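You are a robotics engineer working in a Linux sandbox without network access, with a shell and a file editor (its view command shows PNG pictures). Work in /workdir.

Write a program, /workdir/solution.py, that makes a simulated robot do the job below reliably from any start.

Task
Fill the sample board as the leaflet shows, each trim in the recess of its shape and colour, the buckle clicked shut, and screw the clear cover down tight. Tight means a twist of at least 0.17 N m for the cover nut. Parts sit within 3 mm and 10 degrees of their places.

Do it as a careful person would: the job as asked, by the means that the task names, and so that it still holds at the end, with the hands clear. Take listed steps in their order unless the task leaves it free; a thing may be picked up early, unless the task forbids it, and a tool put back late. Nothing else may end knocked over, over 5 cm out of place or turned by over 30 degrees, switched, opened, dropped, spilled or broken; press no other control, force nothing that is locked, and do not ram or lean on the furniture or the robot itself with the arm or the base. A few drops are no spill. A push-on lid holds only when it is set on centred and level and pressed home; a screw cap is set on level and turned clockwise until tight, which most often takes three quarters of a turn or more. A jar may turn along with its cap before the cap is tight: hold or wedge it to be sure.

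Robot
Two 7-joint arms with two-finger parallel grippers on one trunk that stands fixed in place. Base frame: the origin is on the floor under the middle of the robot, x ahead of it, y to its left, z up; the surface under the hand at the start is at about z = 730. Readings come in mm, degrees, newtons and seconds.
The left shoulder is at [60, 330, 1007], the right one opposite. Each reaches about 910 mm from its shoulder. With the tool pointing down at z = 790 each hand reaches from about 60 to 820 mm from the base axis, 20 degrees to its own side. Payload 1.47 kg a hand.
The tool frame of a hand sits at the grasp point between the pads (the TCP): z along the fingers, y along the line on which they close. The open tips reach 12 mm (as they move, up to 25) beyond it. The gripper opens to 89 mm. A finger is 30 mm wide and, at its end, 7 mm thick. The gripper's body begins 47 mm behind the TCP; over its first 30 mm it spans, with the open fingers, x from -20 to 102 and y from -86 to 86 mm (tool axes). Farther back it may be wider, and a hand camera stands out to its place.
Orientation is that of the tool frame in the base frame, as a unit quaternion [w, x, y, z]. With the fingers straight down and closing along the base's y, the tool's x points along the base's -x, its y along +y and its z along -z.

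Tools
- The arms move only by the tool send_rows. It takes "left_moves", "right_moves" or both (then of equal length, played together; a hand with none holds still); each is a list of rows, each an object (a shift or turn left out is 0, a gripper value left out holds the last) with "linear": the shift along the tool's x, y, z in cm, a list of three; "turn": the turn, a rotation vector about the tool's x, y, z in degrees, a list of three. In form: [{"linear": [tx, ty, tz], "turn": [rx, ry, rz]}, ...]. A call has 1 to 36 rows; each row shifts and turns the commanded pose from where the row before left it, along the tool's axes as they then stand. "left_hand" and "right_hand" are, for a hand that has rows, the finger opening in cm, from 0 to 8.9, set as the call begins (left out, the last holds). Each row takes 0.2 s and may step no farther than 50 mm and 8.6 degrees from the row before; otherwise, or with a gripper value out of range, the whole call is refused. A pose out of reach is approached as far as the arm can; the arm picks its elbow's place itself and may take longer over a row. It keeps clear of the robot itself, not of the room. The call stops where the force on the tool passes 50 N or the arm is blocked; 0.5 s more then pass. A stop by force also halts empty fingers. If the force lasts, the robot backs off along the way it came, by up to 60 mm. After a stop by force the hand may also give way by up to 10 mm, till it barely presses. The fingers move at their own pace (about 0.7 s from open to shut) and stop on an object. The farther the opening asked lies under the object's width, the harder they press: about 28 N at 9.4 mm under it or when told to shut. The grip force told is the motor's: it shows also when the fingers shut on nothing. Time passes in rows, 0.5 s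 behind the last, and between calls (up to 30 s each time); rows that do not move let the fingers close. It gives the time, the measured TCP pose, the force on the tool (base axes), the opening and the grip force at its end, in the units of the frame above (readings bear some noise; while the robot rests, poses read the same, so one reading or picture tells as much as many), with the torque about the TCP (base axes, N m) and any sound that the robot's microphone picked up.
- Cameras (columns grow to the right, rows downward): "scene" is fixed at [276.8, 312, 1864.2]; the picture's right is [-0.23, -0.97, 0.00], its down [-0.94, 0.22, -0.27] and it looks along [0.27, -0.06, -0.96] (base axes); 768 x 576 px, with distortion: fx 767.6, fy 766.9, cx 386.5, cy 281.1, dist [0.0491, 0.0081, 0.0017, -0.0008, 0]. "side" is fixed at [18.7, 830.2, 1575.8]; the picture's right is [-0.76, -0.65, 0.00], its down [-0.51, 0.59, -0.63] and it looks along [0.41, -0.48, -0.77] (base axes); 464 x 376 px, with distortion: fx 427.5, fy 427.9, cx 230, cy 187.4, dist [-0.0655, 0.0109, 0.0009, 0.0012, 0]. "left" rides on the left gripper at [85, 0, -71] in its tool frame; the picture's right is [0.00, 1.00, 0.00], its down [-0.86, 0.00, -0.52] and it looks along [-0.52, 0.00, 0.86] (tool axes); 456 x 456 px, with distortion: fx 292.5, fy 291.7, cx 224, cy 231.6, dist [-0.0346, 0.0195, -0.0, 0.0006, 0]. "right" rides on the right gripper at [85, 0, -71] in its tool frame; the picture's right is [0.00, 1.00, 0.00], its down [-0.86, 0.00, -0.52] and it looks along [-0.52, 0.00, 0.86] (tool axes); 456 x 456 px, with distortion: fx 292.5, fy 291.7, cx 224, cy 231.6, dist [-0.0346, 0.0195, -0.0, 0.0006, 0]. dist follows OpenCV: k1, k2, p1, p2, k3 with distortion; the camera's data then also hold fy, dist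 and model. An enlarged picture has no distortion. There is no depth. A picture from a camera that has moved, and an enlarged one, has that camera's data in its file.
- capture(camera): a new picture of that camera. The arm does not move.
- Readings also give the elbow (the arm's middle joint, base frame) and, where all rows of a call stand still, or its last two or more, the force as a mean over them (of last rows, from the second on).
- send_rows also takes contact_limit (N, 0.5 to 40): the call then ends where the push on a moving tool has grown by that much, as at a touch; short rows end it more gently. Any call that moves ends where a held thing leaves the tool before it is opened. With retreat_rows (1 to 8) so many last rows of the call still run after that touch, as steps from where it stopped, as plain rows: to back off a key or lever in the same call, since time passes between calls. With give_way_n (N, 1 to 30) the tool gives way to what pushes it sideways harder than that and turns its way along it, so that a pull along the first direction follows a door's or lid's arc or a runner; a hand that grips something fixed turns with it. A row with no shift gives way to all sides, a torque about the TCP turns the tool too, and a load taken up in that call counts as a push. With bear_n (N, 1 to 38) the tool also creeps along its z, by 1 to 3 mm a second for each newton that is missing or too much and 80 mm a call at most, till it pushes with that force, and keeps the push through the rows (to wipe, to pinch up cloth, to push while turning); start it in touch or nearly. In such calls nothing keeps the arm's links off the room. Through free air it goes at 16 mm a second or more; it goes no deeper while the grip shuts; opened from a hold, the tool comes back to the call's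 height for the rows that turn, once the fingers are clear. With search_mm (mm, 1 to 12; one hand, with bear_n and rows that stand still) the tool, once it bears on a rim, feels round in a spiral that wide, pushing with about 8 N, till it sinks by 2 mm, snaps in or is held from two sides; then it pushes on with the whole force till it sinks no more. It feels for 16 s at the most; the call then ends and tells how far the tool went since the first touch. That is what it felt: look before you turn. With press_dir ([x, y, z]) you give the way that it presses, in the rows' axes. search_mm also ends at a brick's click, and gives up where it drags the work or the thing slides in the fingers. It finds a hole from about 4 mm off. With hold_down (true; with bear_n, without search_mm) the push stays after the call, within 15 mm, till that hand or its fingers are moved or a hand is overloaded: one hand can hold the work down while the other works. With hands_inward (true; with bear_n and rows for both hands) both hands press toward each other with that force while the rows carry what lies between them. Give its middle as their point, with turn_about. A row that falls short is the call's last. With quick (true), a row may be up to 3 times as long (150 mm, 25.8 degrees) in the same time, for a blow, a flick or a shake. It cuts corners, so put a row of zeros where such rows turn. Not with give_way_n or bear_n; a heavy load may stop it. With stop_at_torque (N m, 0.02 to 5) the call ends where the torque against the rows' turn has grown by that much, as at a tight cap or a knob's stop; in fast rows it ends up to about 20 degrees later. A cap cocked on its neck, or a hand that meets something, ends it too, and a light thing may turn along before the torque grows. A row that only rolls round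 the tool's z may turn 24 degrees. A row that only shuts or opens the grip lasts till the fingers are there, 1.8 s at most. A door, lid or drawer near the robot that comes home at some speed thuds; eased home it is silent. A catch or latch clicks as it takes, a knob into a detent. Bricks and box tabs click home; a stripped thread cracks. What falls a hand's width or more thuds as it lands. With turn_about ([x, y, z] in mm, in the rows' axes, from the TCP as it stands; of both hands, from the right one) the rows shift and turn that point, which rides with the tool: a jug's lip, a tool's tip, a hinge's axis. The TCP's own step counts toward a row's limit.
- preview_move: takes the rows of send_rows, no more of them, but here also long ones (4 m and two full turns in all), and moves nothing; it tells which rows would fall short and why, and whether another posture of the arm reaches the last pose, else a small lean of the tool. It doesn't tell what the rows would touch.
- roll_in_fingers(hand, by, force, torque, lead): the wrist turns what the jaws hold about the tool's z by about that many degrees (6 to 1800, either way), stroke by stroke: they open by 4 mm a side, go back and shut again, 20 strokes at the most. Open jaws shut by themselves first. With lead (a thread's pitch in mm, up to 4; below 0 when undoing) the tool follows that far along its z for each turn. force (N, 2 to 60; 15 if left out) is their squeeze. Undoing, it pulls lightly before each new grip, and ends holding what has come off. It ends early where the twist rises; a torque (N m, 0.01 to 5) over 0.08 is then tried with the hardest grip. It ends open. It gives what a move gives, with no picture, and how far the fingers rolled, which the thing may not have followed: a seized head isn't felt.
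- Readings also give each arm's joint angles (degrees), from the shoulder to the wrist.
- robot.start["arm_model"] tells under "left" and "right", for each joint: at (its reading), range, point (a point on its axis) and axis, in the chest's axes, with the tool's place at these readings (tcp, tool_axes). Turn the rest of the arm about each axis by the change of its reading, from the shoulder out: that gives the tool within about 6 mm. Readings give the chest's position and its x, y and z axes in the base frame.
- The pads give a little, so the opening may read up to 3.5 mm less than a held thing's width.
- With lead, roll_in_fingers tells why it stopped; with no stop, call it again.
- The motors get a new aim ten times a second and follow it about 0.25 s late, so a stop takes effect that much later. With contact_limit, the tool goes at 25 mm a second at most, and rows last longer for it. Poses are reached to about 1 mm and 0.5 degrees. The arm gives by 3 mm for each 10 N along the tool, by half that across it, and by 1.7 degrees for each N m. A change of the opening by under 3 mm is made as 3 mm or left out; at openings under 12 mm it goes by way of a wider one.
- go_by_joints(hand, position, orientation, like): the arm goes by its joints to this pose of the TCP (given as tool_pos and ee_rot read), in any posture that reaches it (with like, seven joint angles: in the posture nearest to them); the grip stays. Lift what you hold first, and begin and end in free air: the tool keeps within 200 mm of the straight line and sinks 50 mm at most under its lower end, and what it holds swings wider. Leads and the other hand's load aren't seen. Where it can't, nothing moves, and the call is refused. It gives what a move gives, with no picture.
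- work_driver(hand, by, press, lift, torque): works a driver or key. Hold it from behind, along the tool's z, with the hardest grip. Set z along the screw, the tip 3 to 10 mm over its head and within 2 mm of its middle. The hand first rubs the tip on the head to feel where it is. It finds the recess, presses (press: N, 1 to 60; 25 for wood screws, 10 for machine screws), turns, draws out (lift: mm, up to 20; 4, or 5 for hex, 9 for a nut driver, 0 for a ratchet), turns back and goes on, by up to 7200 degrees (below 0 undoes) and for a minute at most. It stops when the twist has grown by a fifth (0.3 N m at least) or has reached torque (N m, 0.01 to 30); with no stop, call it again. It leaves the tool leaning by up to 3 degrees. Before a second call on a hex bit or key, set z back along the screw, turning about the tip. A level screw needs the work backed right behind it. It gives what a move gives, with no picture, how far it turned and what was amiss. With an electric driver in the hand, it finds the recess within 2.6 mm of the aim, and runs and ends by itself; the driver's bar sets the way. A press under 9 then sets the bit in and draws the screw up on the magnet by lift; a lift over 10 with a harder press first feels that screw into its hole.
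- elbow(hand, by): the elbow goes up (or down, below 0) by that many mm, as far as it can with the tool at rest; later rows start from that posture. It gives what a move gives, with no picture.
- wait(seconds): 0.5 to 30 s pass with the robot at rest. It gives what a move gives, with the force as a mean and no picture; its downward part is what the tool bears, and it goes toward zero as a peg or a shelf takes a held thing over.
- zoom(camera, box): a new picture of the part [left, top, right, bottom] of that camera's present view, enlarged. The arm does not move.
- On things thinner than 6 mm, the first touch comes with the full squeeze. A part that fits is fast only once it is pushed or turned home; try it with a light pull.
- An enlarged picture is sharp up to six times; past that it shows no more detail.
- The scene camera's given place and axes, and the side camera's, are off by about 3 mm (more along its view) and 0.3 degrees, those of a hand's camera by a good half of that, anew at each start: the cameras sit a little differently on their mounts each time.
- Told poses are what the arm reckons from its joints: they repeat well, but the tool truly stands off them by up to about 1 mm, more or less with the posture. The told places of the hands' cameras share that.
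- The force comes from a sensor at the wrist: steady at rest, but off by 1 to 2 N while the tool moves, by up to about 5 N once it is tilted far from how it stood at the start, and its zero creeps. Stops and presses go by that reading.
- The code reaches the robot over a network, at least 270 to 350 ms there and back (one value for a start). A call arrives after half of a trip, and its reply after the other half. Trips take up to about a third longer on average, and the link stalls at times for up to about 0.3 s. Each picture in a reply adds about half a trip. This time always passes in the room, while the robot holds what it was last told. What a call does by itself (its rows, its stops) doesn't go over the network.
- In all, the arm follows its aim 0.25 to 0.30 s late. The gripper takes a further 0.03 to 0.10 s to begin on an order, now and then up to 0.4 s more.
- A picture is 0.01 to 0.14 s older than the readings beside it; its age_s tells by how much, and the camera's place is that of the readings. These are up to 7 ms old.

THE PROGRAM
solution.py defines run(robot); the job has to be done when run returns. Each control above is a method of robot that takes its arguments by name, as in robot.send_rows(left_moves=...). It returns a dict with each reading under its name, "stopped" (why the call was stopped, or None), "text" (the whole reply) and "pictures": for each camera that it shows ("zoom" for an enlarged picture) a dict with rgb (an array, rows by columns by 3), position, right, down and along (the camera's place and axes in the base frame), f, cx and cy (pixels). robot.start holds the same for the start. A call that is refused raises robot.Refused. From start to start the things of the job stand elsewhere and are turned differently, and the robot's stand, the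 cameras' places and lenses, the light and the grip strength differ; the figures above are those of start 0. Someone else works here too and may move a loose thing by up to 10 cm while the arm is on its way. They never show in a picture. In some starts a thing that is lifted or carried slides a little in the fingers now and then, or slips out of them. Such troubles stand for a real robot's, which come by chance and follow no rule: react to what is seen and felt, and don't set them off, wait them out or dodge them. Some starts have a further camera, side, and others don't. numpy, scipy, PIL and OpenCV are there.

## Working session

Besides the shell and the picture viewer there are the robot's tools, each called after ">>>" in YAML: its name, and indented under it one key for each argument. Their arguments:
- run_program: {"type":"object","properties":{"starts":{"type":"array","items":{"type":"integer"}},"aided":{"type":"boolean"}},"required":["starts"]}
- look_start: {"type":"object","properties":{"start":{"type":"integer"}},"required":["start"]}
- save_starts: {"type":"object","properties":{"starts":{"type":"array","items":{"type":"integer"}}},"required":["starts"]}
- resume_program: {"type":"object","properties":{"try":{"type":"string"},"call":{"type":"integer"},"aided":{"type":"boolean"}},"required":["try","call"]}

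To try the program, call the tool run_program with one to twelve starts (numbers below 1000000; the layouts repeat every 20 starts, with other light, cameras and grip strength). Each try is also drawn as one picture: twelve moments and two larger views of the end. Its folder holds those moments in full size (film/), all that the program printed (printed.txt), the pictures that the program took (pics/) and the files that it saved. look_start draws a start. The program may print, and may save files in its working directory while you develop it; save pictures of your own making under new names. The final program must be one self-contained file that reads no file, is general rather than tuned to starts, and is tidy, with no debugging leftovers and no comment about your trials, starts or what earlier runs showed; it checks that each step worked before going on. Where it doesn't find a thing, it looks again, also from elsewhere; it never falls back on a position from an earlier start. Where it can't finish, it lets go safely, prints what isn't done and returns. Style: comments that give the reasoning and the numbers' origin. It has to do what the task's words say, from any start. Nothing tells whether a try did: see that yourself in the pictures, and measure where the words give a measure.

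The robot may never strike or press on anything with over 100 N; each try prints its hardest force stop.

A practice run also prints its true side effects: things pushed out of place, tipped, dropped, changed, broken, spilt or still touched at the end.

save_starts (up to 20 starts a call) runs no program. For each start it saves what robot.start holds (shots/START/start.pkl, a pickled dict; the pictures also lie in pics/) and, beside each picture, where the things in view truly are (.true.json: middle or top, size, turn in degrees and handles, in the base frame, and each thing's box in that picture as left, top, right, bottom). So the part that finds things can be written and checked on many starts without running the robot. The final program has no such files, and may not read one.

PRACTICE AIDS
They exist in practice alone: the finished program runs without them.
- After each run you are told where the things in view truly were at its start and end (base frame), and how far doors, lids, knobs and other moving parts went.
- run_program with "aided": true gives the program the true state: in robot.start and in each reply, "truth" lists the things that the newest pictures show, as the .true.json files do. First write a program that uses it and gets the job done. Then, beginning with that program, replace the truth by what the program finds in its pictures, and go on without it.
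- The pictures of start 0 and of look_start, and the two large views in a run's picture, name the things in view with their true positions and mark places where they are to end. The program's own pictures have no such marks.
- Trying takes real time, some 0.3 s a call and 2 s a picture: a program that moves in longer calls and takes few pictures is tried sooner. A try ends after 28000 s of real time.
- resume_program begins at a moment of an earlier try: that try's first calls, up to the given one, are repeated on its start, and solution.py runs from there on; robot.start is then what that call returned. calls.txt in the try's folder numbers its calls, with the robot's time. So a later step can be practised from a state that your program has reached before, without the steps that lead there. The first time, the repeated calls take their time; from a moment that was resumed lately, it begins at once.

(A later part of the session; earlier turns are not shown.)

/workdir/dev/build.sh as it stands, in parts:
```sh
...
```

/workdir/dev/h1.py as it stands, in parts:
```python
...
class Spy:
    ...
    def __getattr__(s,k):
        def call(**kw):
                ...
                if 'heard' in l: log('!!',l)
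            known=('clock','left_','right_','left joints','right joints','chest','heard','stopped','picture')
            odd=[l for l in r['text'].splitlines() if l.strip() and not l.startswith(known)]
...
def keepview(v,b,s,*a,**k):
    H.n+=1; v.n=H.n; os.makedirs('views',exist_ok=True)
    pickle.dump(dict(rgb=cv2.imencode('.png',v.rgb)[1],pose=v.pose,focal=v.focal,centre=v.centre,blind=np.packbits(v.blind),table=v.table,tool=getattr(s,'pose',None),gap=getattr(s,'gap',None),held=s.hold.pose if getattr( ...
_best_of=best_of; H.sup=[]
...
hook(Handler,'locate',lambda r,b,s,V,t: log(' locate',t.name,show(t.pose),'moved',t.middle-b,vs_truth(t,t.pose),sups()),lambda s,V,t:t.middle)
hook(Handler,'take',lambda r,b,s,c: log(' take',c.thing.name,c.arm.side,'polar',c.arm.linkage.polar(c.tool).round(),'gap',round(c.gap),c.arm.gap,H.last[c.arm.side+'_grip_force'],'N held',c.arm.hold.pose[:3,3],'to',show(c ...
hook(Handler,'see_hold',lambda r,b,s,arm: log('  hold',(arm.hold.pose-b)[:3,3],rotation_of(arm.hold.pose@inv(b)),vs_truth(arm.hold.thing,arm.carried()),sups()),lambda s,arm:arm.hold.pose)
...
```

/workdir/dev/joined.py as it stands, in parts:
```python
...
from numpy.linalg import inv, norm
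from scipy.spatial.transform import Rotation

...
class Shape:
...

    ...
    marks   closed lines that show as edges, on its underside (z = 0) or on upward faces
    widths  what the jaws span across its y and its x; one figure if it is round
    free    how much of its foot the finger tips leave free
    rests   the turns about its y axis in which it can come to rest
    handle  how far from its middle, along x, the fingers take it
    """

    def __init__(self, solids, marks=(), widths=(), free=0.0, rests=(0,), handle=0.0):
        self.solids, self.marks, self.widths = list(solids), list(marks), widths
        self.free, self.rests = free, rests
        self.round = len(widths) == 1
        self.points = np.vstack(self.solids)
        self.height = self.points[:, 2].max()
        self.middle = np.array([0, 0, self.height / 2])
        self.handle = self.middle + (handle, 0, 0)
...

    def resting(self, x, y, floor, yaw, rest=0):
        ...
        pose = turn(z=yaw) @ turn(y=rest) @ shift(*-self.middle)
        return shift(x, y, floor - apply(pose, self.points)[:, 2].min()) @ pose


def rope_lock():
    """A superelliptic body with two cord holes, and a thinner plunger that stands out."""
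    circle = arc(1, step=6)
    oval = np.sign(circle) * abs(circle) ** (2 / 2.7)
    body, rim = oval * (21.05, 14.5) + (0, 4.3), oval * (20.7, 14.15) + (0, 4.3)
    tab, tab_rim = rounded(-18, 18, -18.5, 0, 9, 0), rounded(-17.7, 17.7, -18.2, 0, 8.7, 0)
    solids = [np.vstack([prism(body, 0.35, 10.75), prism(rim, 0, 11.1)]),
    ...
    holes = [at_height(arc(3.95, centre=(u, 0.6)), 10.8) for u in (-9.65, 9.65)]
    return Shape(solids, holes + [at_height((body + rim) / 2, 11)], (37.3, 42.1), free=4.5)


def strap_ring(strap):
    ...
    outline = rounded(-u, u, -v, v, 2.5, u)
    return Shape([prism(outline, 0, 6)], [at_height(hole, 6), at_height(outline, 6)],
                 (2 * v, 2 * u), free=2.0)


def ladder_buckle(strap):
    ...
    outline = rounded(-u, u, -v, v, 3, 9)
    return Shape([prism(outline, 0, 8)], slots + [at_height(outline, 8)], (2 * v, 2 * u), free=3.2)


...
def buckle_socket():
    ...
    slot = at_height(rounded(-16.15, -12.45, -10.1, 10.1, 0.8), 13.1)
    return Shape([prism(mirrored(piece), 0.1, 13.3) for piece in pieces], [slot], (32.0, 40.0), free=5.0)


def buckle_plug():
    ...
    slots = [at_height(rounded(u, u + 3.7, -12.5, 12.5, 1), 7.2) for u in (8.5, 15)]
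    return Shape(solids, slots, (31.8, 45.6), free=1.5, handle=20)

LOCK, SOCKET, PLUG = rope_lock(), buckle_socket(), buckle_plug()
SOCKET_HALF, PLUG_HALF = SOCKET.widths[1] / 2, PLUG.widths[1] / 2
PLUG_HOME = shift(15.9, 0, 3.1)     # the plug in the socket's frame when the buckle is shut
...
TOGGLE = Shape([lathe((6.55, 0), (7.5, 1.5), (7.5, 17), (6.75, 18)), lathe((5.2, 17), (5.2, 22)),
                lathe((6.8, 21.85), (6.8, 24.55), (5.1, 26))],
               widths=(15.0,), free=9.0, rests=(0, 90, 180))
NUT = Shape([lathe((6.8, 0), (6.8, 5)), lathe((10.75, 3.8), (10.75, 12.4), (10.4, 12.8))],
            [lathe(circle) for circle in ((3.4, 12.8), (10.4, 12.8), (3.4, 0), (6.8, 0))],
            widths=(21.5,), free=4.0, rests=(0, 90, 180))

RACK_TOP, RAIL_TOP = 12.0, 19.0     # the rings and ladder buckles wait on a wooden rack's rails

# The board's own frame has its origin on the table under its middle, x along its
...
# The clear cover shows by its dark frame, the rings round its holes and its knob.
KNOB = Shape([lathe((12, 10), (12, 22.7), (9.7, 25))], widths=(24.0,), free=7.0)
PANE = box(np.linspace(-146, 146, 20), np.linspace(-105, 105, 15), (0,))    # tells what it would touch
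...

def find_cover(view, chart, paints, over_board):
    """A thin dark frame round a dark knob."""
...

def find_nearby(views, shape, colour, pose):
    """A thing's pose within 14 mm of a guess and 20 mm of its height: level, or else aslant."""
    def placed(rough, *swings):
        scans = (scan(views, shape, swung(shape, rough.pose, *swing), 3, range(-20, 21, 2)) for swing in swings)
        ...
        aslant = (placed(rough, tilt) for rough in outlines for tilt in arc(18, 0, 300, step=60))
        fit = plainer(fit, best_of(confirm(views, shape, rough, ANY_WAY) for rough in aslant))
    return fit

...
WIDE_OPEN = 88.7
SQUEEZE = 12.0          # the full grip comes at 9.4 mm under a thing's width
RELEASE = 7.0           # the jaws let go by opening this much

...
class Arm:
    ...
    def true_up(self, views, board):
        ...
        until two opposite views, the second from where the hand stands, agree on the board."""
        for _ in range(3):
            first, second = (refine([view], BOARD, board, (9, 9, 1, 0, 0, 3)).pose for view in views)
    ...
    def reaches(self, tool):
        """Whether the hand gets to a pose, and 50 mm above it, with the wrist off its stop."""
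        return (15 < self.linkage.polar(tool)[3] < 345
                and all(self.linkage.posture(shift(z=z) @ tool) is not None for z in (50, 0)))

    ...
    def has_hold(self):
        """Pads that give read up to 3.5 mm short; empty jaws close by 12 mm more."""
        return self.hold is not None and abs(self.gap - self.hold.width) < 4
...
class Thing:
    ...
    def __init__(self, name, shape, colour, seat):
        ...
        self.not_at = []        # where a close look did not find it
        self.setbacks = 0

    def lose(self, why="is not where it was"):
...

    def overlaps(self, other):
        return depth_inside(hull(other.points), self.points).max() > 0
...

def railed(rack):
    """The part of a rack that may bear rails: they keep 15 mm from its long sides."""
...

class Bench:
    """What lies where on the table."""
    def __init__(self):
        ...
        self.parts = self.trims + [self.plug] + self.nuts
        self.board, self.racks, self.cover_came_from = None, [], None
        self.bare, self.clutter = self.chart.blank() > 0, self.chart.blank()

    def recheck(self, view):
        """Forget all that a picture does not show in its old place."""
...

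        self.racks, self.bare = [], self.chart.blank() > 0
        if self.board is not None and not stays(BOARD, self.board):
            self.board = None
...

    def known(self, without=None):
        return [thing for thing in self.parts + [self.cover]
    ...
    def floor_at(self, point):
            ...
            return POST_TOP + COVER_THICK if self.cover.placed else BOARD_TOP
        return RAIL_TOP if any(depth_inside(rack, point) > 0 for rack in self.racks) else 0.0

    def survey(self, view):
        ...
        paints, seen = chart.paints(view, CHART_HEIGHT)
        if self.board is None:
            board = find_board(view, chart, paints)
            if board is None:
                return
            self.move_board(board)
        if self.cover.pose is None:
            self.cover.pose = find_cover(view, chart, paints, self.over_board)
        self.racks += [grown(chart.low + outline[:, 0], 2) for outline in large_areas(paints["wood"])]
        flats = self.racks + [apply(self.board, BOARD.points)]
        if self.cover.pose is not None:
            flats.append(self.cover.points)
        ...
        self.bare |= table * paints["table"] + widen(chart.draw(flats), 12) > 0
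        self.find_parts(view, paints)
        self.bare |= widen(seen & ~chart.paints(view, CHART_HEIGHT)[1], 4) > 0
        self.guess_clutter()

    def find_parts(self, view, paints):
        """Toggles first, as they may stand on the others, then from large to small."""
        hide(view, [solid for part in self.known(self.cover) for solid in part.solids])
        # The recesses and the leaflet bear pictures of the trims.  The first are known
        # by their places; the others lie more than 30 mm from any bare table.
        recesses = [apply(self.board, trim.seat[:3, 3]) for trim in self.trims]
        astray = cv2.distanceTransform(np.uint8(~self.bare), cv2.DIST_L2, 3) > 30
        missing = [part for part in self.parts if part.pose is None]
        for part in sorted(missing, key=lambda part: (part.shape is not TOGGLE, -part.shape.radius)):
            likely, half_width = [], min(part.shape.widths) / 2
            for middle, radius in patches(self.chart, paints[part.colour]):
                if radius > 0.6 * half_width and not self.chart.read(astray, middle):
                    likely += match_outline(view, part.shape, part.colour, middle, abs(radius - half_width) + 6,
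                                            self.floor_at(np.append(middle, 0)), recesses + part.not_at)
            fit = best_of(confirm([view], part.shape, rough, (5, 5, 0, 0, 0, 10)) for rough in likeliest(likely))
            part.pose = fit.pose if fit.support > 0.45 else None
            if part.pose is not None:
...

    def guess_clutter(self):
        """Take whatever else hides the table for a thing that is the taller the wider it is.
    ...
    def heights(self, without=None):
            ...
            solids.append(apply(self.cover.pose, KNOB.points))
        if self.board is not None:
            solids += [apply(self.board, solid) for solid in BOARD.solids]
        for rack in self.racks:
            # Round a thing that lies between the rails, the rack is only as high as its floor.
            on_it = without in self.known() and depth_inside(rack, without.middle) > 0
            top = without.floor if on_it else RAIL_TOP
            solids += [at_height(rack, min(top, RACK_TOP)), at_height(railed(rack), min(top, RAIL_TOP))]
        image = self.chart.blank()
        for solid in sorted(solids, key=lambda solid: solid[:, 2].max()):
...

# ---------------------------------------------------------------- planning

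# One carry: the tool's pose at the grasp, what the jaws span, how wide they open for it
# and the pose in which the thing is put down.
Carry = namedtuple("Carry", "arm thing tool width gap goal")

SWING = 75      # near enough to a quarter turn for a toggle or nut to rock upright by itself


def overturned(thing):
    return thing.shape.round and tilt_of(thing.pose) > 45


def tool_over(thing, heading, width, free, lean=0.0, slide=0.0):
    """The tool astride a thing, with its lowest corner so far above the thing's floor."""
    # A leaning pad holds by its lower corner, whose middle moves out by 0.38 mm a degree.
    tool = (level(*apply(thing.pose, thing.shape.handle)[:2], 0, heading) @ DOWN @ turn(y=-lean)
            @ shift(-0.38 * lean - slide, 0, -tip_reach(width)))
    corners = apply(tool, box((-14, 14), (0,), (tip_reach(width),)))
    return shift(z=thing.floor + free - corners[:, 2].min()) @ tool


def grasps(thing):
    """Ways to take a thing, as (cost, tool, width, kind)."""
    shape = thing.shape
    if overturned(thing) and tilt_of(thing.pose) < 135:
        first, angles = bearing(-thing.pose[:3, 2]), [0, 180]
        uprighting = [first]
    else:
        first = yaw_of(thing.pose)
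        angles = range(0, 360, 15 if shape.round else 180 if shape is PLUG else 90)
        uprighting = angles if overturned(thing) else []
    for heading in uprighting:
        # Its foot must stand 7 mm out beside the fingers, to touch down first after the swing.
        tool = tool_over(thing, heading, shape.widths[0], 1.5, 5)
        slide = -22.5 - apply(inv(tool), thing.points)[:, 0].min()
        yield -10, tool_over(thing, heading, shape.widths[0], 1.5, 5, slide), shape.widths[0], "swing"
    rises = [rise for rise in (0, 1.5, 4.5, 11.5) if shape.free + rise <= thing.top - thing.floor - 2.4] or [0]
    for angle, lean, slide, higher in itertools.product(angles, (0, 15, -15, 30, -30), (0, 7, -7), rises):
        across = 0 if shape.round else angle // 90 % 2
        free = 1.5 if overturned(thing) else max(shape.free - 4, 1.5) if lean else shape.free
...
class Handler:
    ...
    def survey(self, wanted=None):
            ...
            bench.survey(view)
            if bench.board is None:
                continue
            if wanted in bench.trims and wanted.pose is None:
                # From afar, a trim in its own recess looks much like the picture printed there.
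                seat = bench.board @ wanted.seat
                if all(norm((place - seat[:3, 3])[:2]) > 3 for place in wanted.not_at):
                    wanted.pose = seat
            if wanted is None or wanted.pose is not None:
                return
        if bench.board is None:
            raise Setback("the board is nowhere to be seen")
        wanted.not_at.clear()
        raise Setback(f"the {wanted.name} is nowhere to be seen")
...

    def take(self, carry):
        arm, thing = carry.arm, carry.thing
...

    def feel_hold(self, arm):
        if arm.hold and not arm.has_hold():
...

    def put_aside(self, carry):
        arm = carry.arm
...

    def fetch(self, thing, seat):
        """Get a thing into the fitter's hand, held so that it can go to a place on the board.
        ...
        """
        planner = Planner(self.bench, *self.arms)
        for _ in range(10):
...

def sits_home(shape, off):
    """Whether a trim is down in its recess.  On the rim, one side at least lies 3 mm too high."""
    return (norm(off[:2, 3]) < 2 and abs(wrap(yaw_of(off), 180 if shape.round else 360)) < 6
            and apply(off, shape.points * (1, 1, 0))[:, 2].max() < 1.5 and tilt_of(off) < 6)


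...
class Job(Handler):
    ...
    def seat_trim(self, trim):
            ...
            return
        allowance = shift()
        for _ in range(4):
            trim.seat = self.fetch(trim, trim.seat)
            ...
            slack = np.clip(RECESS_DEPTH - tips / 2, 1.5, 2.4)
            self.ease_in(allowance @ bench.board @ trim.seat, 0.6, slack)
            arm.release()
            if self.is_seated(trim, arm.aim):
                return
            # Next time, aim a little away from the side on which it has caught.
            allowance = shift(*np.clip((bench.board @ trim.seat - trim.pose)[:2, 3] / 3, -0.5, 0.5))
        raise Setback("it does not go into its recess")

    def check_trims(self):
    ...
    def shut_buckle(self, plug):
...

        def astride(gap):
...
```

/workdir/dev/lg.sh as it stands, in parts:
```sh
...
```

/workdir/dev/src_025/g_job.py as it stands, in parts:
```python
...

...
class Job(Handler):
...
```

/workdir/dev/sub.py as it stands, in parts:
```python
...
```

```bash
cd /workdir && grep -n "widths\|racks\|RAIL_TOP\|RACK_TOP\|\.round\b" src/*.py | cut -c1-110 | wc -l; cat > dev/p1.py <<'E'
exec(open('/workdir/dev/sub.py').read())
# ---- shapes
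sub(A,'from scipy.spatial.transform import Rotation','from scipy.spatial import ConvexHull\nfrom scipy.spatial.transform import Rotation')
sub(A,'''    widths  what the jaws span across its y and its x; one figure if it is round
    free    how much of its foot the finger tips leave free
    rests   the turns about its y axis in which it can come to rest
    handle  how far from its middle, along x, the fingers take it
    """

    def __init__(self, solids, marks=(), widths=(), free=0.0, rests=(0,), handle=0.0):
        self.solids, self.marks, self.widths = list(solids), list(marks), widths
        self.free, self.rests = free, rests
        self.round = len(widths) == 1
        self.points = np.vstack(self.solids)
        self.height = self.points[:, 2].max()
''','''    free    how much of its foot the finger tips leave free
    handle  how far from its middle, along x, the fingers take it
    """

    def __init__(self, solids, marks=(), free=0.0, handle=0.0, is_round=False):
        self.solids, self.marks, self.free, self.round = list(solids), list(marks), free, is_round
        self.rests = (0, 90, 180) if is_round else (0,)     # turns about y in which it may come to rest
        self.points = np.vstack(self.solids)
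        self.length, self.width, _ = np.ptp(self.points, axis=0)
        self.height = self.points[:, 2].max()
''')
sub(A,'''        return shift(x, y, floor - apply(pose, self.points)[:, 2].min()) @ pose
''','''        return shift(x, y, floor - apply(pose, self.points)[:, 2].min()) @ pose

    @cached_property
    def skin(self):
        """Points spread over its surface."""
        corners = np.vstack([solid[ConvexHull(solid).simplices] for solid in self.solids])
        points = np.linspace(corners, np.roll(corners, 1, 1), 13)[:-1].reshape(-1, 3)
        return points[np.unique(np.rint(points * (1, 1, 1.5)), axis=0, return_index=True)[1]]
''')
sub(A,'holes + [at_height((body + rim) / 2, 11)], (37.3, 42.1), free=4.5)','holes + [at_height((body + rim) / 2, 11)], free=4.5)')
sub(A,'''[at_height(hole, 6), at_height(outline, 6)],
                 (2 * v, 2 * u), free=2.0)''','[at_height(hole, 6), at_height(outline, 6)], free=2.0)')
sub(A,'[at_height(outline, 8)], (2 * v, 2 * u), free=3.2)','[at_height(outline, 8)], free=3.2)')
sub(A,'[slot], (32.0, 40.0), free=5.0)','[slot], free=5.0)')
sub(A,'slots, (31.8, 45.6), free=1.5','slots, free=1.5')
sub(A,'SOCKET.widths[1] / 2, PLUG.widths[1] / 2','SOCKET.length / 2, PLUG.length / 2')
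sub(A,'''(5.1, 26))],
               widths=(15.0,), free=9.0, rests=(0, 90, 180))''','(5.1, 26))], free=9.0, is_round=True)')
sub(A,'widths=(21.5,), free=4.0, rests=(0, 90, 180))','free=4.0, is_round=True)')
sub(A,'widths=(24.0,), free=7.0)','free=7.0, is_round=True)')
sub(A,'''RACK_TOP, RAIL_TOP = 12.0, 19.0     # the rings and ladder buckles wait on a wooden rack's rails
''','''# The rings and ladder buckles wait on the two rails of a wooden rack.
RACK_TOP, RAIL_TOP, RAILS = 12.0, 19.0, np.array([2.0, -63.0])
RACK = Shape([prism(rounded(-115, 115, -90, 90), 0, RACK_TOP)]
             + [prism(rounded(-110, 110, y - 7, y + 7), RACK_TOP, RAIL_TOP) for y in RAILS])
''')
# ---- finding
sub(C,'''def find_cover(''','''def find_rack(view, chart, paints):
    """A wooden slab.  Its rails show as light stripes with shade on either side."""
    def stripes(pose):
        def light(aside, z):
            points = apply(pose, box(range(-100, 101, 2), RAILS + aside, (z,)))
            return np.percentile(sample(view.smooth, view.project(points)[None]).sum(2), 75)
        return 2 * light(0, RAIL_TOP) - light(-11, RACK_TOP) - light(11, RACK_TOP)

    slab = Chart(0, 160).draw(RACK.solids)
    rough = lay_stencil(chart, paints["wood"], slab, widen(slab, 10) - slab, range(0, 180, 3))
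    fit = refine([view], RACK, rough.pose, ON_FLOOR, 5.0)
    found = rough.support > 0.45 and fit.support > 0.5
    return max(fit.pose, fit.pose @ turn(z=180), key=stripes) if found else None


def find_cover(''')
E
python3 dev/p1.py; sed -i 's/KNOB.widths\[0\]/KNOB.width/; s/NUT.widths\[0\]/NUT.width/' src/g_job.py
cat > dev/g3.py <<'E'
exec(open('/workdir/dev/core.py').read())
def mk(u=115,v=90,ru=110,r1=2,r2=-63,w=7):
    loops=[rounded(-ru,ru,y-w,y+w) for y in (r1,r2)]
    return Shape([prism(rounded(-u,u,-v,v),0,12)]+[prism(l,12,19) for l in loops],[at_height(l,19) for l in loops])
data=[]
_max=max
def max(*a,**k):
    if getattr(k.get('key'),'__name__','')=='stripes': print([round(k['key'](x)) for x in a],round(sys._getframe(1).f_locals['fit'].support,2),end=' ')
    return _max(*a,**k)
for run in sorted(glob.glob('runs/02[45]_*')):
    run=run[5:]; v=view(run,8); v.blind[:]=False; b=Bench()
    P,_=b.chart.paints(v,10)
    p=find_rack(v,b.chart,P); print(run,show(p))
    if run[-2:] in('48','52','54','57','58'):
        for n in range(40,110):
            w=view(run,n)
            if w.d['tool'] is not None and w.d['tool'][2,3]>70 and (abs(apply(inv(p),w.d['tool'][:3,3])[:2])<(115,90)).all(): data.append((w,p))
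base=dict(u=115,v=90,ru=110,r1=2,r2=-63,w=7); print(len(data))
for k in base:
    print(k,[(base[k]+d,round(np.mean([refine([v],mk(**{**base,k:base[k]+d}),p,(.01,.01,0,0,0,0),1.).support for v,p in data]),3)) for d in (-2,-1,0,1,2)])
E
python3 dev/g3.py | sed 's/np.float64//g'
```

```text
36
[-15, 115] 0.55 024_start40 [570.34   4.17   0.  ] yaw -88.5 tilt 0.0
[-11, 133] 0.73 024_start41 [ 480.94 -138.38   -0.  ] yaw -86.5 tilt 0.0
[17, 119] 0.99 024_start42 [465.55 -42.62   0.  ] yaw -85.3 tilt 0.0
[-9, 129] 0.72 024_start43 [452.83 -33.93  -0.  ] yaw -94.4 tilt 0.0
[17, 142] 0.99 024_start44 [607.01 -39.9   -0.  ] yaw -90.2 tilt 0.0
[-7, 70] 0.65 024_start45 [ 539.95 -136.75   -0.  ] yaw -89.4 tilt 0.0
[-23, 134] 0.53 024_start46 [ 593.61 -187.69   -0.  ] yaw -89.1 tilt 0.0
[6, 152] 0.55 024_start47 [608.2  -39.58  -0.  ] yaw -90.2 tilt 0.0
[-7, 149] 0.65 025_start48 [ 457.64 -140.74   -0.  ] yaw -90.3 tilt 0.0
[-4, 125] 0.72 025_start49 [462.7  -33.39  -0.  ] yaw -90.5 tilt 0.0
[1, 152] 0.66 025_start50 [ 509.47 -138.64   -0.  ] yaw -89.8 tilt 0.0
[-5, 118] 0.89 025_start51 [ 465.48 -140.72   -0.  ] yaw -90.9 tilt 0.0
[18, 155] 0.77 025_start52 [547.47 -85.2   -0.  ] yaw -94.3 tilt 0.0
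[-16, 164] 0.57 025_start53 [525.74  10.08  -0.  ] yaw -85.2 tilt 0.0
[-2, 124] 0.97 025_start54 [ 521.37 -138.1    -0.  ] yaw -91.9 tilt 0.0
[-16, 139] 0.72 025_start55 [558.27 -90.46  -0.  ] yaw -90.2 tilt 0.0
[9, 128] 0.86 025_start56 [607.47 -40.14  -0.  ] yaw -90.1 tilt 0.0
[-4, 119] 0.76 025_start57 [608.31 -89.94  -0.  ] yaw -90.3 tilt 0.0
[-12, 131] 0.69 025_start58 [458.05 -40.14  -0.  ] yaw -90.1 tilt 0.0
[-6, 161] 0.8 025_start59 [532.67 -80.77  -0.  ] yaw -84.0 tilt 0.0
60
u [(113, (0.3)), (114, (0.319)), (115, (0.33)), (116, (0.304)), (117, (0.305))]
v [(88, (0.279)), (89, (0.31)), (90, (0.33)), (91, (0.285)), (92, (0.271))]
ru [(108, (0.307)), (109, (0.308)), (110, (0.33)), (111, (0.31)), (112, (0.313))]
r1 [(0, (0.226)), (1, (0.273)), (2, (0.33)), (3, (0.264)), (4, (0.221))]
r2 [(-65, (0.283)), (-64, (0.31)), (-63, (0.33)), (-62, (0.298)), (-61, (0.286))]
w [(5, (0.16)), (6, (0.252)), (7, (0.33)), (8, (0.233)), (9, (0.195))]
```

```bash
cd /workdir && cat > dev/p2.py <<'E'
exec(open('/workdir/dev/sub.py').read())
sub(C,'''    fit = refine([view], RACK, rough.pose, ON_FLOOR, 5.0)
    found = rough.support > 0.45 and fit.support > 0.5
    return max(fit.pose, fit.pose @ turn(z=180), key=stripes) if found else None
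''','''    pose = refine([view], RACK, rough.pose, ON_FLOOR, 5.0).pose
    return max(pose, pose @ turn(z=180), key=stripes) if rough.support > 0.45 else None
''')
sub(C,'''def find_nearby(views, shape, colour, pose):
    """A thing's pose within 14 mm of a guess and 20 mm of its height: level, or else aslant."""
''','''def grazing_planes(view, colour, middle, radius):
    """Planes through the camera that touch the patch of colour at a place, as normal and offset."""
    chart, eye = Chart(middle[:2], radius + 20, 0.5), view.pose[:3, 3]
    _, labels = cv2.connectedComponents(np.uint8(widen(widen(chart.paints(view, middle[2])[0][colour], -2), 2)))
    near = labels[(norm(chart.places - middle[:2], axis=2) < radius) & (labels > 0)]
    if len(near) == 0:
        return np.zeros((0, 4))
    outward = arc(1, 0, 345, step=15)
    extents = (chart.places[labels == np.bincount(near).argmax()] @ outward.T).max(0)
    normals = np.c_[outward, (extents - outward @ eye[:2]) / (eye[2] - middle[2])]
    return np.c_[normals, normals @ eye] / norm(normals, axis=1, keepdims=True)


def any_attitude(views, shape, colour, middle):
    """Likely poses of a thing that may lie any way: those in which it just fills its outlines."""
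    planes = np.vstack([grazing_planes(view, colour, middle, shape.radius) for view in views])
    if len(planes) < 48:
        return []
    # A flat trim looks the same from both faces, so the upper one is taken for its top.
    turns = range(0, 360, 15)
    angles = box(turns, range(0, 181, 10), (0,)) if shape.round else box(turns, range(10, 90, 15), turns)
    attitudes = Rotation.from_euler("ZYZ", angles, degrees=True).as_matrix()
    room = np.array([plane[3] - (plane[:3] @ attitudes @ shape.points.T).max(1) for plane in planes])
    places = np.linalg.pinv(planes[:, :3]) @ room
    misses = abs(room - planes[:, :3] @ places).mean(0)
    return [Fit(shift(*places[k]) @ turn(*rotation_of(attitudes[k])), 0.5) for k in np.argsort(misses)[:24]]


def find_nearby(views, shape, colour, pose):
    """A thing's pose within 14 mm of a guess and 20 mm of its height: level, aslant or on edge."""
''')
sub(C,'''        fit = plainer(fit, best_of(confirm(views, shape, rough, ANY_WAY) for rough in aslant))
''','''        odd = itertools.chain(aslant, any_attitude(views, shape, colour, middle))
        fit = plainer(fit, best_of(confirm(views, shape, rough, ANY_WAY) for rough in odd))
''')
# ---- arm
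sub(D,'''        """Whether the hand gets to a pose, and 50 mm above it, with the wrist off its stop."""
        return (15 < self.linkage.polar(tool)[3] < 345
''','''        """Whether the hand gets to a pose and 50 mm above it, clear of its stop and of both shoulders."""
        hand = apply(tool, hand_points(50))[:, :2]
        return (15 < self.linkage.polar(tool)[3] < 345
                and norm(np.c_[hand[:, 0], abs(hand[:, 1])] - abs(self.linkage.shoulder), axis=1).min() > 135
''')
sub(D,"SQUEEZE = 12.0          # the full grip comes at 9.4 mm under a thing's width\n","SQUEEZE = 12.0          # the full grip comes at 9.4 mm under a thing's width, or when told to shut\n")
sub(D,'''"""Pads that give read up to 3.5 mm short; empty jaws close by 12 mm more."""''','''"""Whether the jaws span what they should; pads that give read up to 3.5 mm short."""''')
# ---- bench
s=open(E).read()
a=s.index('def railed('); b=s.index('class Bench:')
s=s[:a]+s[b:]
s=s[:s.index('# ---------------------------------------------------------------- planning')]
s+='''# ---------------------------------------------------------------- planning

# The tool's pose, what the jaws span and how wide they open for it.  A "square" grasp is fit
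# for seating a thing, a "swing" for standing it up, and a "rough" one only for moving it.
Grasp = namedtuple("Grasp", "tool width gap kind")
Carry = namedtuple("Carry", "arm thing grasp goal")     # goal: the pose in which it is put down

SWING = 75      # near enough to a quarter turn for a toggle or nut to rock upright by itself


def overturned(thing):
    return thing.shape.round and tilt_of(thing.pose) > 45


def astride(thing, heading, free, lean=0.0, slide=0.0):
    """The tool astride a thing with its lowest corner so far above the thing's, and what it spans."""
    tool = level(*apply(thing.pose, thing.shape.handle)[:2], 0, heading) @ DOWN
    sides = apply(inv(tool), thing.points)[:, 1]
    width = round(np.ptp(sides), 1)
    # A leaning pad holds by its lower corner, whose middle moves out by 0.38 mm a degree.
    tool = tool @ turn(y=-lean) @ shift(-0.38 * lean - slide, sides.min() + width / 2, -tip_reach(width))
    corners = apply(tool, box((-14, 14), (0,), (tip_reach(width),)))
    return shift(z=thing.floor + free - corners[:, 2].min()) @ tool, width


def square_grasps(thing):
    """Upright and across an axis, as (cost, tool, width, kind)."""
    shape = thing.shape
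    angles = range(0, 360, 15 if shape.round else 180 if shape is PLUG else 90)
    for angle, slide in itertools.product(angles if tilt_of(thing.pose) < 8 else (), (0, 7, -7)):
        tool, width = astride(thing, yaw_of(thing.pose) + angle, shape.free, 0, slide)
        yield abs(slide) / 5 + (angle % 180 > 0 and not shape.round), tool, width, "square"


def swing_grasps(thing):
    """The foot must stand 7 mm out beside the fingers, to touch down first after the swing."""
    if overturned(thing):
        for heading in [bearing(-thing.pose[:3, 2])] if tilt_of(thing.pose) < 135 else range(0, 360, 15):
            foot = apply(inv(astride(thing, heading, 1.5, 5)[0]), thing.points)[:, 0].min()
            yield -10, *astride(thing, heading, 1.5, 5, -22.5 - foot), "swing"


def rough_grasps(thing, walls):
    """From any side, also along walls; the more askew the jaws close, the less they are liked."""
    wobbles = [turn(*angles)[1, :3] for angles in ((0, 0, 0), (4, 0, 0), (-4, 0, 0), (0, 0, 4), (0, 0, -4))]
    first = bearing(thing.pose[:3, 2]) if tilt_of(thing.pose) > 30 else yaw_of(thing.pose)
    for heading in np.r_[first + np.arange(0, 360, 15), np.add.outer(walls, (0, 90, 180, 270)).ravel()]:
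        widths = np.ptp(apply(turn(z=-heading), thing.points) @ np.transpose(wobbles), axis=0)
        askew = (1 - widths.min() / widths[0]) / np.radians(4)
        for lean, slide in itertools.product((0, 15, -15, 30, -30), (0, 6, -6, 11, -11)):
            cost = 3 + 15 * askew + abs(lean) / 5 + abs(slide) / 4
            yield cost, *astride(thing, heading, max(thing.shape.free - 6, 1.5), lean, slide), "rough"


def width_lost(thing, tool, width):
    """How much less the jaws would span, were the fingers 2.3 mm and 3.8 mm shorter and narrower.

    Their pads end 1.4 mm before their tips, and the rest allows for errors.
    """
    x, y, z = apply(inv(tool) @ thing.pose, thing.shape.skin).T
    depth = np.minimum(tip_reach(width) - z, 16.5 - abs(x))
    if depth.max() <= 2.3:
        return width, width
    spans = [np.ptp(y[depth > least]) if depth.max() > least else 0 for least in (-1, 2.3, 3.8)]
    return spans[0] - spans[1], spans[0] - spans[2]


def squared(shape, held):
    """A thing's pose in the tool's frame once the jaws have centred it and, if it is nearly so, aligned it."""
    axis = held[:3, 2 if shape.round else np.argmax(abs(held[1, :3]))]
    wanted = axis * ((1, 0, 1) if shape.round else (0, 1, 0))
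    if norm(wanted) > 0.95:
        middle = apply(held, shape.handle)
        held = shift(*middle) @ turn(*np.degrees(np.cross(axis, wanted))) @ shift(*-middle) @ held
    sides = apply(held, shape.points)[:, 1]
    return shift(y=-(sides.min() + sides.max()) / 2) @ held


def stance_for(thing, grasp, held):
    """How a thing is set down at the origin: as nearly upright as the hand can bring it."""
    pose = turn(z=-yaw_of(grasp.tool)) @ grasp.tool @ turn(y=SWING * (grasp.kind == "swing")) @ held
    if not overturned(thing):
        axis = np.cross(pose[:3, 2], (0, 0, 1))
        pose = turn(*axis / (norm(axis) + 1e-9) * np.clip(tilt_of(pose) - 15, 0, 35)) @ pose
    x, y, _ = apply(pose, thing.shape.middle)
    return shift(-x, -y, -apply(pose, thing.shape.points)[:, 2].min()) @ pose


class Planner:
    """Chooses the next carry.  One arm, the fitter, works on the board; the other only fetches."""

    def __init__(self, bench, fitter, helper):
        self.bench, self.fitter, self.arms = bench, fitter, (fitter, helper)

    def next_carry(self, thing, goal):
        """The carry that takes a thing to its goal, or else one that prepares for it, or None."""
        bench = self.bench
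        loose = sorted((other for other in bench.known(thing) if other in bench.parts and not other.placed),
                       key=lambda other: norm(other.middle - thing.middle))
        in_the_way = [other for other in loose if bench.over_board(other.middle)
                      or (other.overlaps(thing) and other.top > thing.top)]
        neighbours = [other for other in loose if norm(other.middle - thing.middle) < 80]
        plans = itertools.chain(*map(self.aside, in_the_way), self.direct(thing, goal),
                                self.aside(thing), *map(self.aside, neighbours))
        return next(plans, None)

    def with_room(self, thing, ways):
        """The grasps that still hold once they are raised clear of all else, the plainest first."""
        heights, ways, found = self.bench.heights(thing), list(ways), []
        for tightness, margin, play in ((0, 7, 12), (1, 4, 10), (3, 2, 6)):
            widened = widen(heights, margin)
            for cost, tool, width, kind in ways:
                hand = np.vstack([hand_points(round(width + more)) for more in (play, 2 * margin - 4)])
                rise = max(0.3 - self.bench.headroom(widened, apply(tool, hand)), 0)
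                if rise > thing.top - thing.floor or thing.has_failed(tool):
                    continue
                tool = shift(z=rise) @ tool
                surely_lost, maybe_lost = width_lost(thing, tool, width)
                if surely_lost < 2.5:
                    grasp = Grasp(tool, width, width + play, kind if maybe_lost < 1.5 else "rough")
                    found.append((max(cost, 3 if grasp.kind == "rough" else cost) + tightness + rise
                                  + min(maybe_lost, 8), grasp))
        return [grasp for _, grasp in sorted(found, key=lambda entry: entry[0])]

    def direct(self, thing, goal):
        heights = widen(self.bench.heights(thing), 2)
        for grasp in self.with_room(thing, square_grasps(thing)):
            if grasp.kind == "square" and self.fitter.reaches(grasp.tool):
                held = squared(thing.shape, inv(grasp.tool) @ thing.pose)
                for end in [goal, goal @ turn(z=180)] if thing.shape.round else [goal]:
                    # Finger tips may come down on the board; the trim then falls the last bit.
                    hand = apply(end @ inv(held), hand_points(grasp.width + RELEASE))
                    if self.fitter.reaches(end @ inv(held)) and self.bench.headroom(heights, hand) > -3.5:
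                        yield Carry(self.fitter, thing, grasp, end)

    def aside(self, thing):
        """Carries to a free spot from which the fitter can take the thing as it likes."""
        bench = self.bench
        heights = widen(bench.heights(thing), 8)
        spots = list(filter(self.fitter.has_handy, bench.free_spots(thing)))
        ways = itertools.chain(swing_grasps(thing), square_grasps(thing),
                               rough_grasps(thing, [yaw_of(bench.board), yaw_of(bench.rack)]))
        for grasp, arm in itertools.product(self.with_room(thing, ways), self.arms):
            if not arm.reaches(grasp.tool):
                continue
            held = squared(thing.shape, inv(grasp.tool) @ thing.pose)
            stance = stance_for(thing, grasp, held)
            for spot, roll in itertools.product(list(filter(arm.has_handy, spots))[:40],
                                                (135, 225, 90, 270, 180)):
                end = level(*spot, 0, bearing(spot - arm.linkage.shoulder) + roll) @ stance
                hand = apply(end @ inv(held), hand_points(grasp.width + RELEASE))
                if bench.headroom(heights, hand) > -3.5 and arm.reaches(end @ inv(held)):
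                    yield Carry(arm, thing, grasp, end)

    def mere_look(self, thing):
        """A stand-in for a carry, which only brings a hand's camera over the thing."""
        for lean, arm in itertools.product((0, 20, -20), self.arms):
            tool = arm.over(thing.pose, 30) @ turn(y=lean)
            if arm.reaches(tool):
                return Carry(arm, thing, Grasp(tool, 0, 60, None), None)
        return thing.lose("is out of reach")
'''
open(E,'w').write(s)
sub(E,'''        self.setbacks = 0
''','''        self.failed = []        # the tool's poses in grasps that came to nothing
        self.setbacks = 0
''')
sub(E,'''    def overlaps(self, other):''','''    def has_failed(self, tool):
        return any(apart(tool, other) < 15 and norm(rotation_of(inv(tool) @ other)) < 20
                   for other in self.failed)

    def overlaps(self, other):''')
sub(E,'self.board, self.racks, self.cover_came_from = None, [], None','self.board = self.rack = self.cover_came_from = None')
sub(E,'''        self.racks, self.bare = [], self.chart.blank() > 0
''','''        self.bare[:] = False
''')
sub(E,'''        return RAIL_TOP if any(depth_inside(rack, point) > 0 for rack in self.racks) else 0.0
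''','''        place = apply(inv(self.rack), point)
        return max((solid[:, 2].max() for solid in RACK.solids if depth_inside(hull(solid), place) > 0), default=0)
''')
sub(E,'''        if self.board is None:
            board = find_board(view, chart, paints)
            if board is None:
                return
            self.move_board(board)
        if self.cover.pose is None:
            self.cover.pose = find_cover(view, chart, paints, self.over_board)
        self.racks += [grown(chart.low + outline[:, 0], 2) for outline in large_areas(paints["wood"])]
        flats = self.racks + [apply(self.board, BOARD.points)]
''','''        if self.board is None and (board := find_board(view, chart, paints)) is not None:
            self.move_board(board)
        if not self.bare.any() and (rack := find_rack(view, chart, paints)) is not None:
            self.rack = rack
        if not self.is_laid_out():
            return
        if self.cover.pose is None:
            self.cover.pose = find_cover(view, chart, paints, self.over_board)
        flats = [apply(self.rack, RACK.points), apply(self.board, BOARD.points)]
''')
sub(E,'''    def known(self, without=None):''','''    def is_laid_out(self):
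        return self.board is not None and self.rack is not None

    def known(self, without=None):''')
sub(E,'''        self.find_parts(view, paints)
        self.bare |= widen(seen & ~chart.paints(view, CHART_HEIGHT)[1], 4) > 0
        self.guess_clutter()

    def find_parts(self, view, paints):
        """Toggles first, as they may stand on the others, then from large to small."""
        hide(view, [solid for part in self.known(self.cover) for solid in part.solids])
        # The recesses and the leaflet bear pictures of the trims.  The first are known
        # by their places; the others lie more than 30 mm from any bare table.
        recesses = [apply(self.board, trim.seat[:3, 3]) for trim in self.trims]
        astray = cv2.distanceTransform(np.uint8(~self.bare), cv2.DIST_L2, 3) > 30
        missing = [part for part in self.parts if part.pose is None]
        for part in sorted(missing, key=lambda part: (part.shape is not TOGGLE, -part.shape.radius)):
            likely, half_width = [], min(part.shape.widths) / 2
            for middle, radius in patches(self.chart, paints[part.colour]):
                if radius > 0.6 * half_width and not self.chart.read(astray, middle):
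''','''        self.find_parts(view, paints)
        self.unexplained, still_seen = chart.paints(view, CHART_HEIGHT)
        self.bare |= widen(seen & ~still_seen, 4) > 0
        self.guess_clutter()

    def patches(self, mask):
        """The leaflet bears pictures of the trims, but more than 30 mm from any bare table."""
        astray = cv2.distanceTransform(np.uint8(~self.bare), cv2.DIST_L2, 3) > 30
        return [patch for patch in patches(self.chart, mask) if not self.chart.read(astray, patch[0])]

    def find_parts(self, view, paints):
        """Toggles first, as they may stand on the others, then from large to small."""
        hide(view, [solid for part in self.known(self.cover) for solid in part.solids])
        recesses = [apply(self.board, trim.seat[:3, 3]) for trim in self.trims]     # they bear pictures
        missing = [part for part in self.parts if part.pose is None]
        for part in sorted(missing, key=lambda part: (part.shape is not TOGGLE, -part.shape.radius)):
            likely, half_width = [], part.shape.width / 2
            for middle, radius in self.patches(paints[part.colour]):
                if radius > 0.6 * half_width:
''')
sub(E,'''    def guess_clutter(self):''','''    def guess_place(self, part):
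        """Where a part that was not recognised is worth a close look, or None.

        It may stand on edge; and in its own recess it looks much like the picture printed there.
        """
        printed = [apply(self.board, rim) for rim in RIMS]
        if self.cover.pose is not None:
            printed.append(apply(self.cover.pose, KNOB.points))
        mask = self.unexplained[part.colour] & (widen(self.chart.draw(printed), 3) == 0)
        poses = [part.shape.resting(*middle, self.floor_at(np.append(middle, 0)), 0)
                 for middle, radius in self.patches(mask) if 0.4 < radius / part.shape.radius < 1.3]
        if part in self.trims:
            poses.append(self.board @ part.seat)
        return next((pose for pose in poses
                     if all(norm((place - pose[:3, 3])[:2]) > 5 for place in part.not_at)), None)

    def guess_clutter(self):''')
sub(E,'''        self.bare, self.clutter = self.chart.blank() > 0, self.chart.blank()
''','''        self.bare, self.clutter = self.chart.blank() > 0, self.chart.blank()
        self.unexplained = {}   # for each paint, where the last survey saw it on nothing that is known
''')
sub(E,'''        if self.board is not None:
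            solids += [apply(self.board, solid) for solid in BOARD.solids]
        for rack in self.racks:
            # Round a thing that lies between the rails, the rack is only as high as its floor.
            on_it = without in self.known() and depth_inside(rack, without.middle) > 0
            top = without.floor if on_it else RAIL_TOP
            solids += [at_height(rack, min(top, RACK_TOP)), at_height(railed(rack), min(top, RAIL_TOP))]
''','''        for shape, pose in ((BOARD, self.board), (RACK, self.rack)):
            solids += [apply(pose, solid) for solid in shape.solids if pose is not None]
''')
# ---- handler
sub(F,'''            if bench.board is None:
                continue
            if wanted in bench.trims and wanted.pose is None:
                # From afar, a trim in its own recess looks much like the picture printed there.
                seat = bench.board @ wanted.seat
                if all(norm((place - seat[:3, 3])[:2]) > 3 for place in wanted.not_at):
                    wanted.pose = seat
            if wanted is None or wanted.pose is not None:
                return
        if bench.board is None:
            raise Setback("the board is nowhere to be seen")
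''','''            if not bench.is_laid_out():
                continue
            if wanted and wanted.pose is None and wanted is not bench.cover:
                wanted.pose = bench.guess_place(wanted)
            if wanted is None or wanted.pose is not None:
                return
        if not bench.is_laid_out():
            raise Setback("the board or the rack is nowhere to be seen")
''')
s=open(F).read()
a=s.index('    def take(self, carry):'); b=s.index('    def feel_hold(')
s=s[:a]+'''    def seize(self, arm, thing, grasp):
        """Come down round a thing, see that it is still there, and shut the jaws."""
        shape = KNOB if thing.shape is COVER else thing.shape
        height = np.ptp(apply(thing.pose, shape.points)[:, 2])
        self.travel(arm, shift(z=height + 8) @ grasp.tool, grasp.gap)
        arm.move(grasp.tool, pace=4, contact_limit=4)
        if arm.pose[2, 3] > grasp.tool[2, 3] + 2.5:
            raise Setback(f"the fingers met something beside the {thing.name}")
        view = arm.look(apply(thing.pose, shape.middle), shape.radius + 6)
        fit = refine_around([view], shape, thing.pose, 2, (3, 3, 0.2, 0, 0, 0 if shape.round else 3), 1.0)
        if fit.support < 0.35:
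            thing.lose()
        arm.grip(0)
        arm.hold = Hold(thing, squared(shape, inv(arm.pose) @ fit.pose), grasp.width)

    def take(self, arm, thing, grasp):
        self.seize(arm, thing, grasp)
        thing.not_at.clear()
        arm.rise(15, pace=5)
        self.feel_hold(arm)

'''+s[b:]
a=s.index('        planner = Planner(self.bench, *self.arms)')
s=s[:a]+'''        planner, measured = Planner(self.bench, *self.arms), None
        for _ in range(20):
            carry = planner.next_carry(thing, self.bench.board @ seat) or planner.mere_look(thing)
            arm, part, grasp, goal = carry
            part.failed.append(grasp.tool)      # stays on the list if a setback comes between
            if measured != (arm, part):         # each hand grasps only what its own camera has measured
                self.locate(self.two_views(arm, grasp.tool, part.middle, part.shape.radius + 20, grasp.gap), part)
                part.failed.pop()
                measured = arm, part
                continue
            if goal is None:
                part.failed.clear()
                part.lose("is where no hand can get at it")
            self.take(arm, part, grasp)
            part.failed.clear()
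            if self.bench.over_board(goal[:3, 3]):
                return inv(self.bench.board) @ goal
            self.put_aside(arm, goal)
            measured = None
        raise Setback(f"the {thing.name} could not be got ready")

    def empty_hands(self):
        """Put down what a hand still holds: the cover where it came from, a part on the bare table."""
        for arm in self.arms:
            if arm.hold is None:
                continue
            thing = arm.hold.thing
            if arm.gap > 1.5:
                pose = thing.pose
                for spot in itertools.islice(filter(arm.has_handy, self.bench.free_spots(thing)), thing.shape is not COVER):
                    pose = shift(*spot - thing.middle[:2], -thing.floor) @ pose
                with suppress(Setback):
                    self.pass_over(arm, shift(z=20) @ arm.bringing(pose))
                    arm.rise(-25, pace=2, contact_limit=3)
                arm.grip(arm.gap + RELEASE)
            arm.hold = thing.pose = None
'''
a=s.index('    def put_aside('); b=s.index('    def fetch(')
s=s[:a]+'''    def put_aside(self, arm, goal):
        thing = arm.hold.thing
        self.travel(arm, shift(z=15) @ arm.bringing(goal))
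        self.lower(arm, goal)
        arm.release()
        arm.rise(30)
        rest = 90 * round(tilt_of(goal) / 90) if thing.shape.round else 0
        thing.pose = thing.shape.resting(*thing.middle[:2], 0, bearing(goal[:3, 2]) if rest else yaw_of(goal), rest)

'''+s[b:]
open(F,'w').write(s)
sub(G,'self.take(Carry(arm, cover, cover.pose @ grasp, width, width + 16, goal))','self.take(arm, cover, Grasp(cover.pose @ grasp, width, width + 16, "square"))')
sub(G,'''        allowance = shift()
        for _ in range(4):''','''        for _ in range(3):''')
sub(G,'''            self.ease_in(allowance @ bench.board @ trim.seat, 0.6, slack)
            arm.release()
            if self.is_seated(trim, arm.aim):
                return
            # Next time, aim a little away from the side on which it has caught.
            allowance = shift(*np.clip((bench.board @ trim.seat - trim.pose)[:2, 3] / 3, -0.5, 0.5))
        raise Setback("it does not go into its recess")
''','''            self.ease_in(bench.board @ trim.seat, 0.6, slack)
            arm.release()
            if self.is_seated(trim, arm.aim) or self.slide_off_rim(trim) or self.slide_off_rim(trim):
                return
        raise Setback("it does not go into its recess")

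    def slide_off_rim(self, trim):
        """Move a trim that hangs on the rim toward its low side; True if it then sits."""
        arm, off = self.fitter, inv(self.bench.board @ trim.seat) @ trim.pose
        if not (is_over_seat(trim.shape, off) and tilt_of(off) > 2):
            return False
        for grasp in Planner(self.bench, *self.arms).with_room(trim, square_grasps(trim)):
            if arm.reaches(grasp.tool):
                self.seize(arm, trim, grasp)
                arm.move(shift(*1.3 * trim.pose[:2, 2] / norm(trim.pose[:2, 2])) @ arm.aim @ turn(z=wrap(yaw_of(off), 180)), pace=0.5)
                arm.release()
                return self.is_seated(trim, arm.aim)
        return False
''')
sub(G,'''def sits_home(shape, off):
    """Whether a trim is down in its recess.  On the rim, one side at least lies 3 mm too high."""
    return (norm(off[:2, 3]) < 2 and abs(wrap(yaw_of(off), 180 if shape.round else 360)) < 6
            and apply(off, shape.points * (1, 1, 0))[:, 2].max() < 1.5 and tilt_of(off) < 6)
''','''def is_over_seat(shape, off):
    """The task allows 3 mm and 10 degrees; a third of that is kept for errors of measurement."""
    return norm(off[:2, 3]) < 2 and abs(wrap(yaw_of(off), 180 if shape.round else 360)) < 6


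def sits_home(shape, off):
    """Whether a trim is down in its recess.  On the rim, one side at least lies 3 mm too high."""
    highest = apply(off, shape.points * (1, 1, 0))[:, 2].max()
    return is_over_seat(shape, off) and highest < 1.5 and tilt_of(off) < 6
''')
s=open(G).read(); s=s.replace('def astride(gap)','def spanning(gap)').replace('astride(','spanning('); open(G,'w').write(s)
# ---- harness
sub(H,"""hook(Handler,'take',lambda r,b,s,c: log(' take',c.thing.name,c.arm.side,'polar',c.arm.linkage.polar(c.tool).round(),'gap',round(c.gap),c.arm.gap,H.last[c.arm.side+'_grip_force'],'N held',c.arm.hold.pose[:3,3],'to',show(c.goal),sups()))""",
"""hook(Handler,'seize',lambda r,b,s,arm,t,g: log(' take',t.name,arm.side,g.kind,'polar',arm.linkage.polar(g.tool).round(),'gap',round(g.gap),round(g.width,1),arm.gap,H.last[arm.side+'_grip_force'],'N held',arm.hold.pose[:3,3],'F',arm.force,sups()))
hook(Handler,'take'); hook(Handler,'put_aside',lambda r,b,s,arm,g: log(' aside',show(g)))
hook(Job,'slide_off_rim',lambda r,b,s,t: log('!! slide',r))
hook(Bench,'guess_place',lambda r,b,s,t: log('!! guess',t.name,show(r)))
hook(Planner,'mere_look',lambda r,b,s,t: log('!! mere look',t.name,show(t.pose)))""")
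sub(H,"'heard','stopped','picture')","'heard','stopped','picture','stops so far')")
sub(H,"board=H.job.bench.board,","board=H.job.bench.board,rack=H.job.bench.rack,")
E
python3 dev/p2.py && dev/build.sh dev/h1.py; cat dev/d9.py | head -40; cat dev/e3.py
```

```text
2189 solution.py
exec(open('/workdir/dev/core.py').read())
b=Bench(); T={t.name:t for t in b.parts}
for r,n,name in (('021',17,'buckle plug'),('021',21,'buckle plug'),('021',25,'buckle plug'),('021',10,'buckle socket'),('020',80,'38 mm ladder buckle'),('020',84,'38 mm ladder buckle'),('020',62,'25 mm strap ring'),('020',117,'buckle socket')):
    V=[view(r,k) for k in (n-1,n)]; t=time.time(); f=find_nearby(V,T[name].shape,T[name].colour,V[0].d['poses'][name]); print(name,show(f.pose),round(f.support,2),round(time.time()-t,1))
print('empty recesses')
for n,name in ((18,'green rope lock'),(25,'yellow rope lock'),(32,'red rope lock'),(39,'white rope lock'),(53,'25 mm strap ring'),(67,'20 mm strap ring'),(74,'38 mm ladder buckle'),(101,'20 mm ladder buckle'),(101,'38 mm ladder buckle'),(129,'purple toggle'),(143,'orange toggle')):
    V=[view('020',k) for k in (n-1,n)]; t=T[name]; seat=V[0].d['board']@t.seat; f=fit_in_recess(V,t.shape,seat); g=find_nearby(V,t.shape,t.colour,seat); print(name,[round(v.shows(apply(seat,t.shape.points)).mean(),1) for v in V],show(inv(seat)@f.pose),round(f.support,2),'|',show(inv(seat)@g.pose),round(g.support,2))
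def prepare(job):
    b=job.bench
    job.steps={t:job.steps[t] for t in (b.socket,b.plug)}
TRIES=3
```

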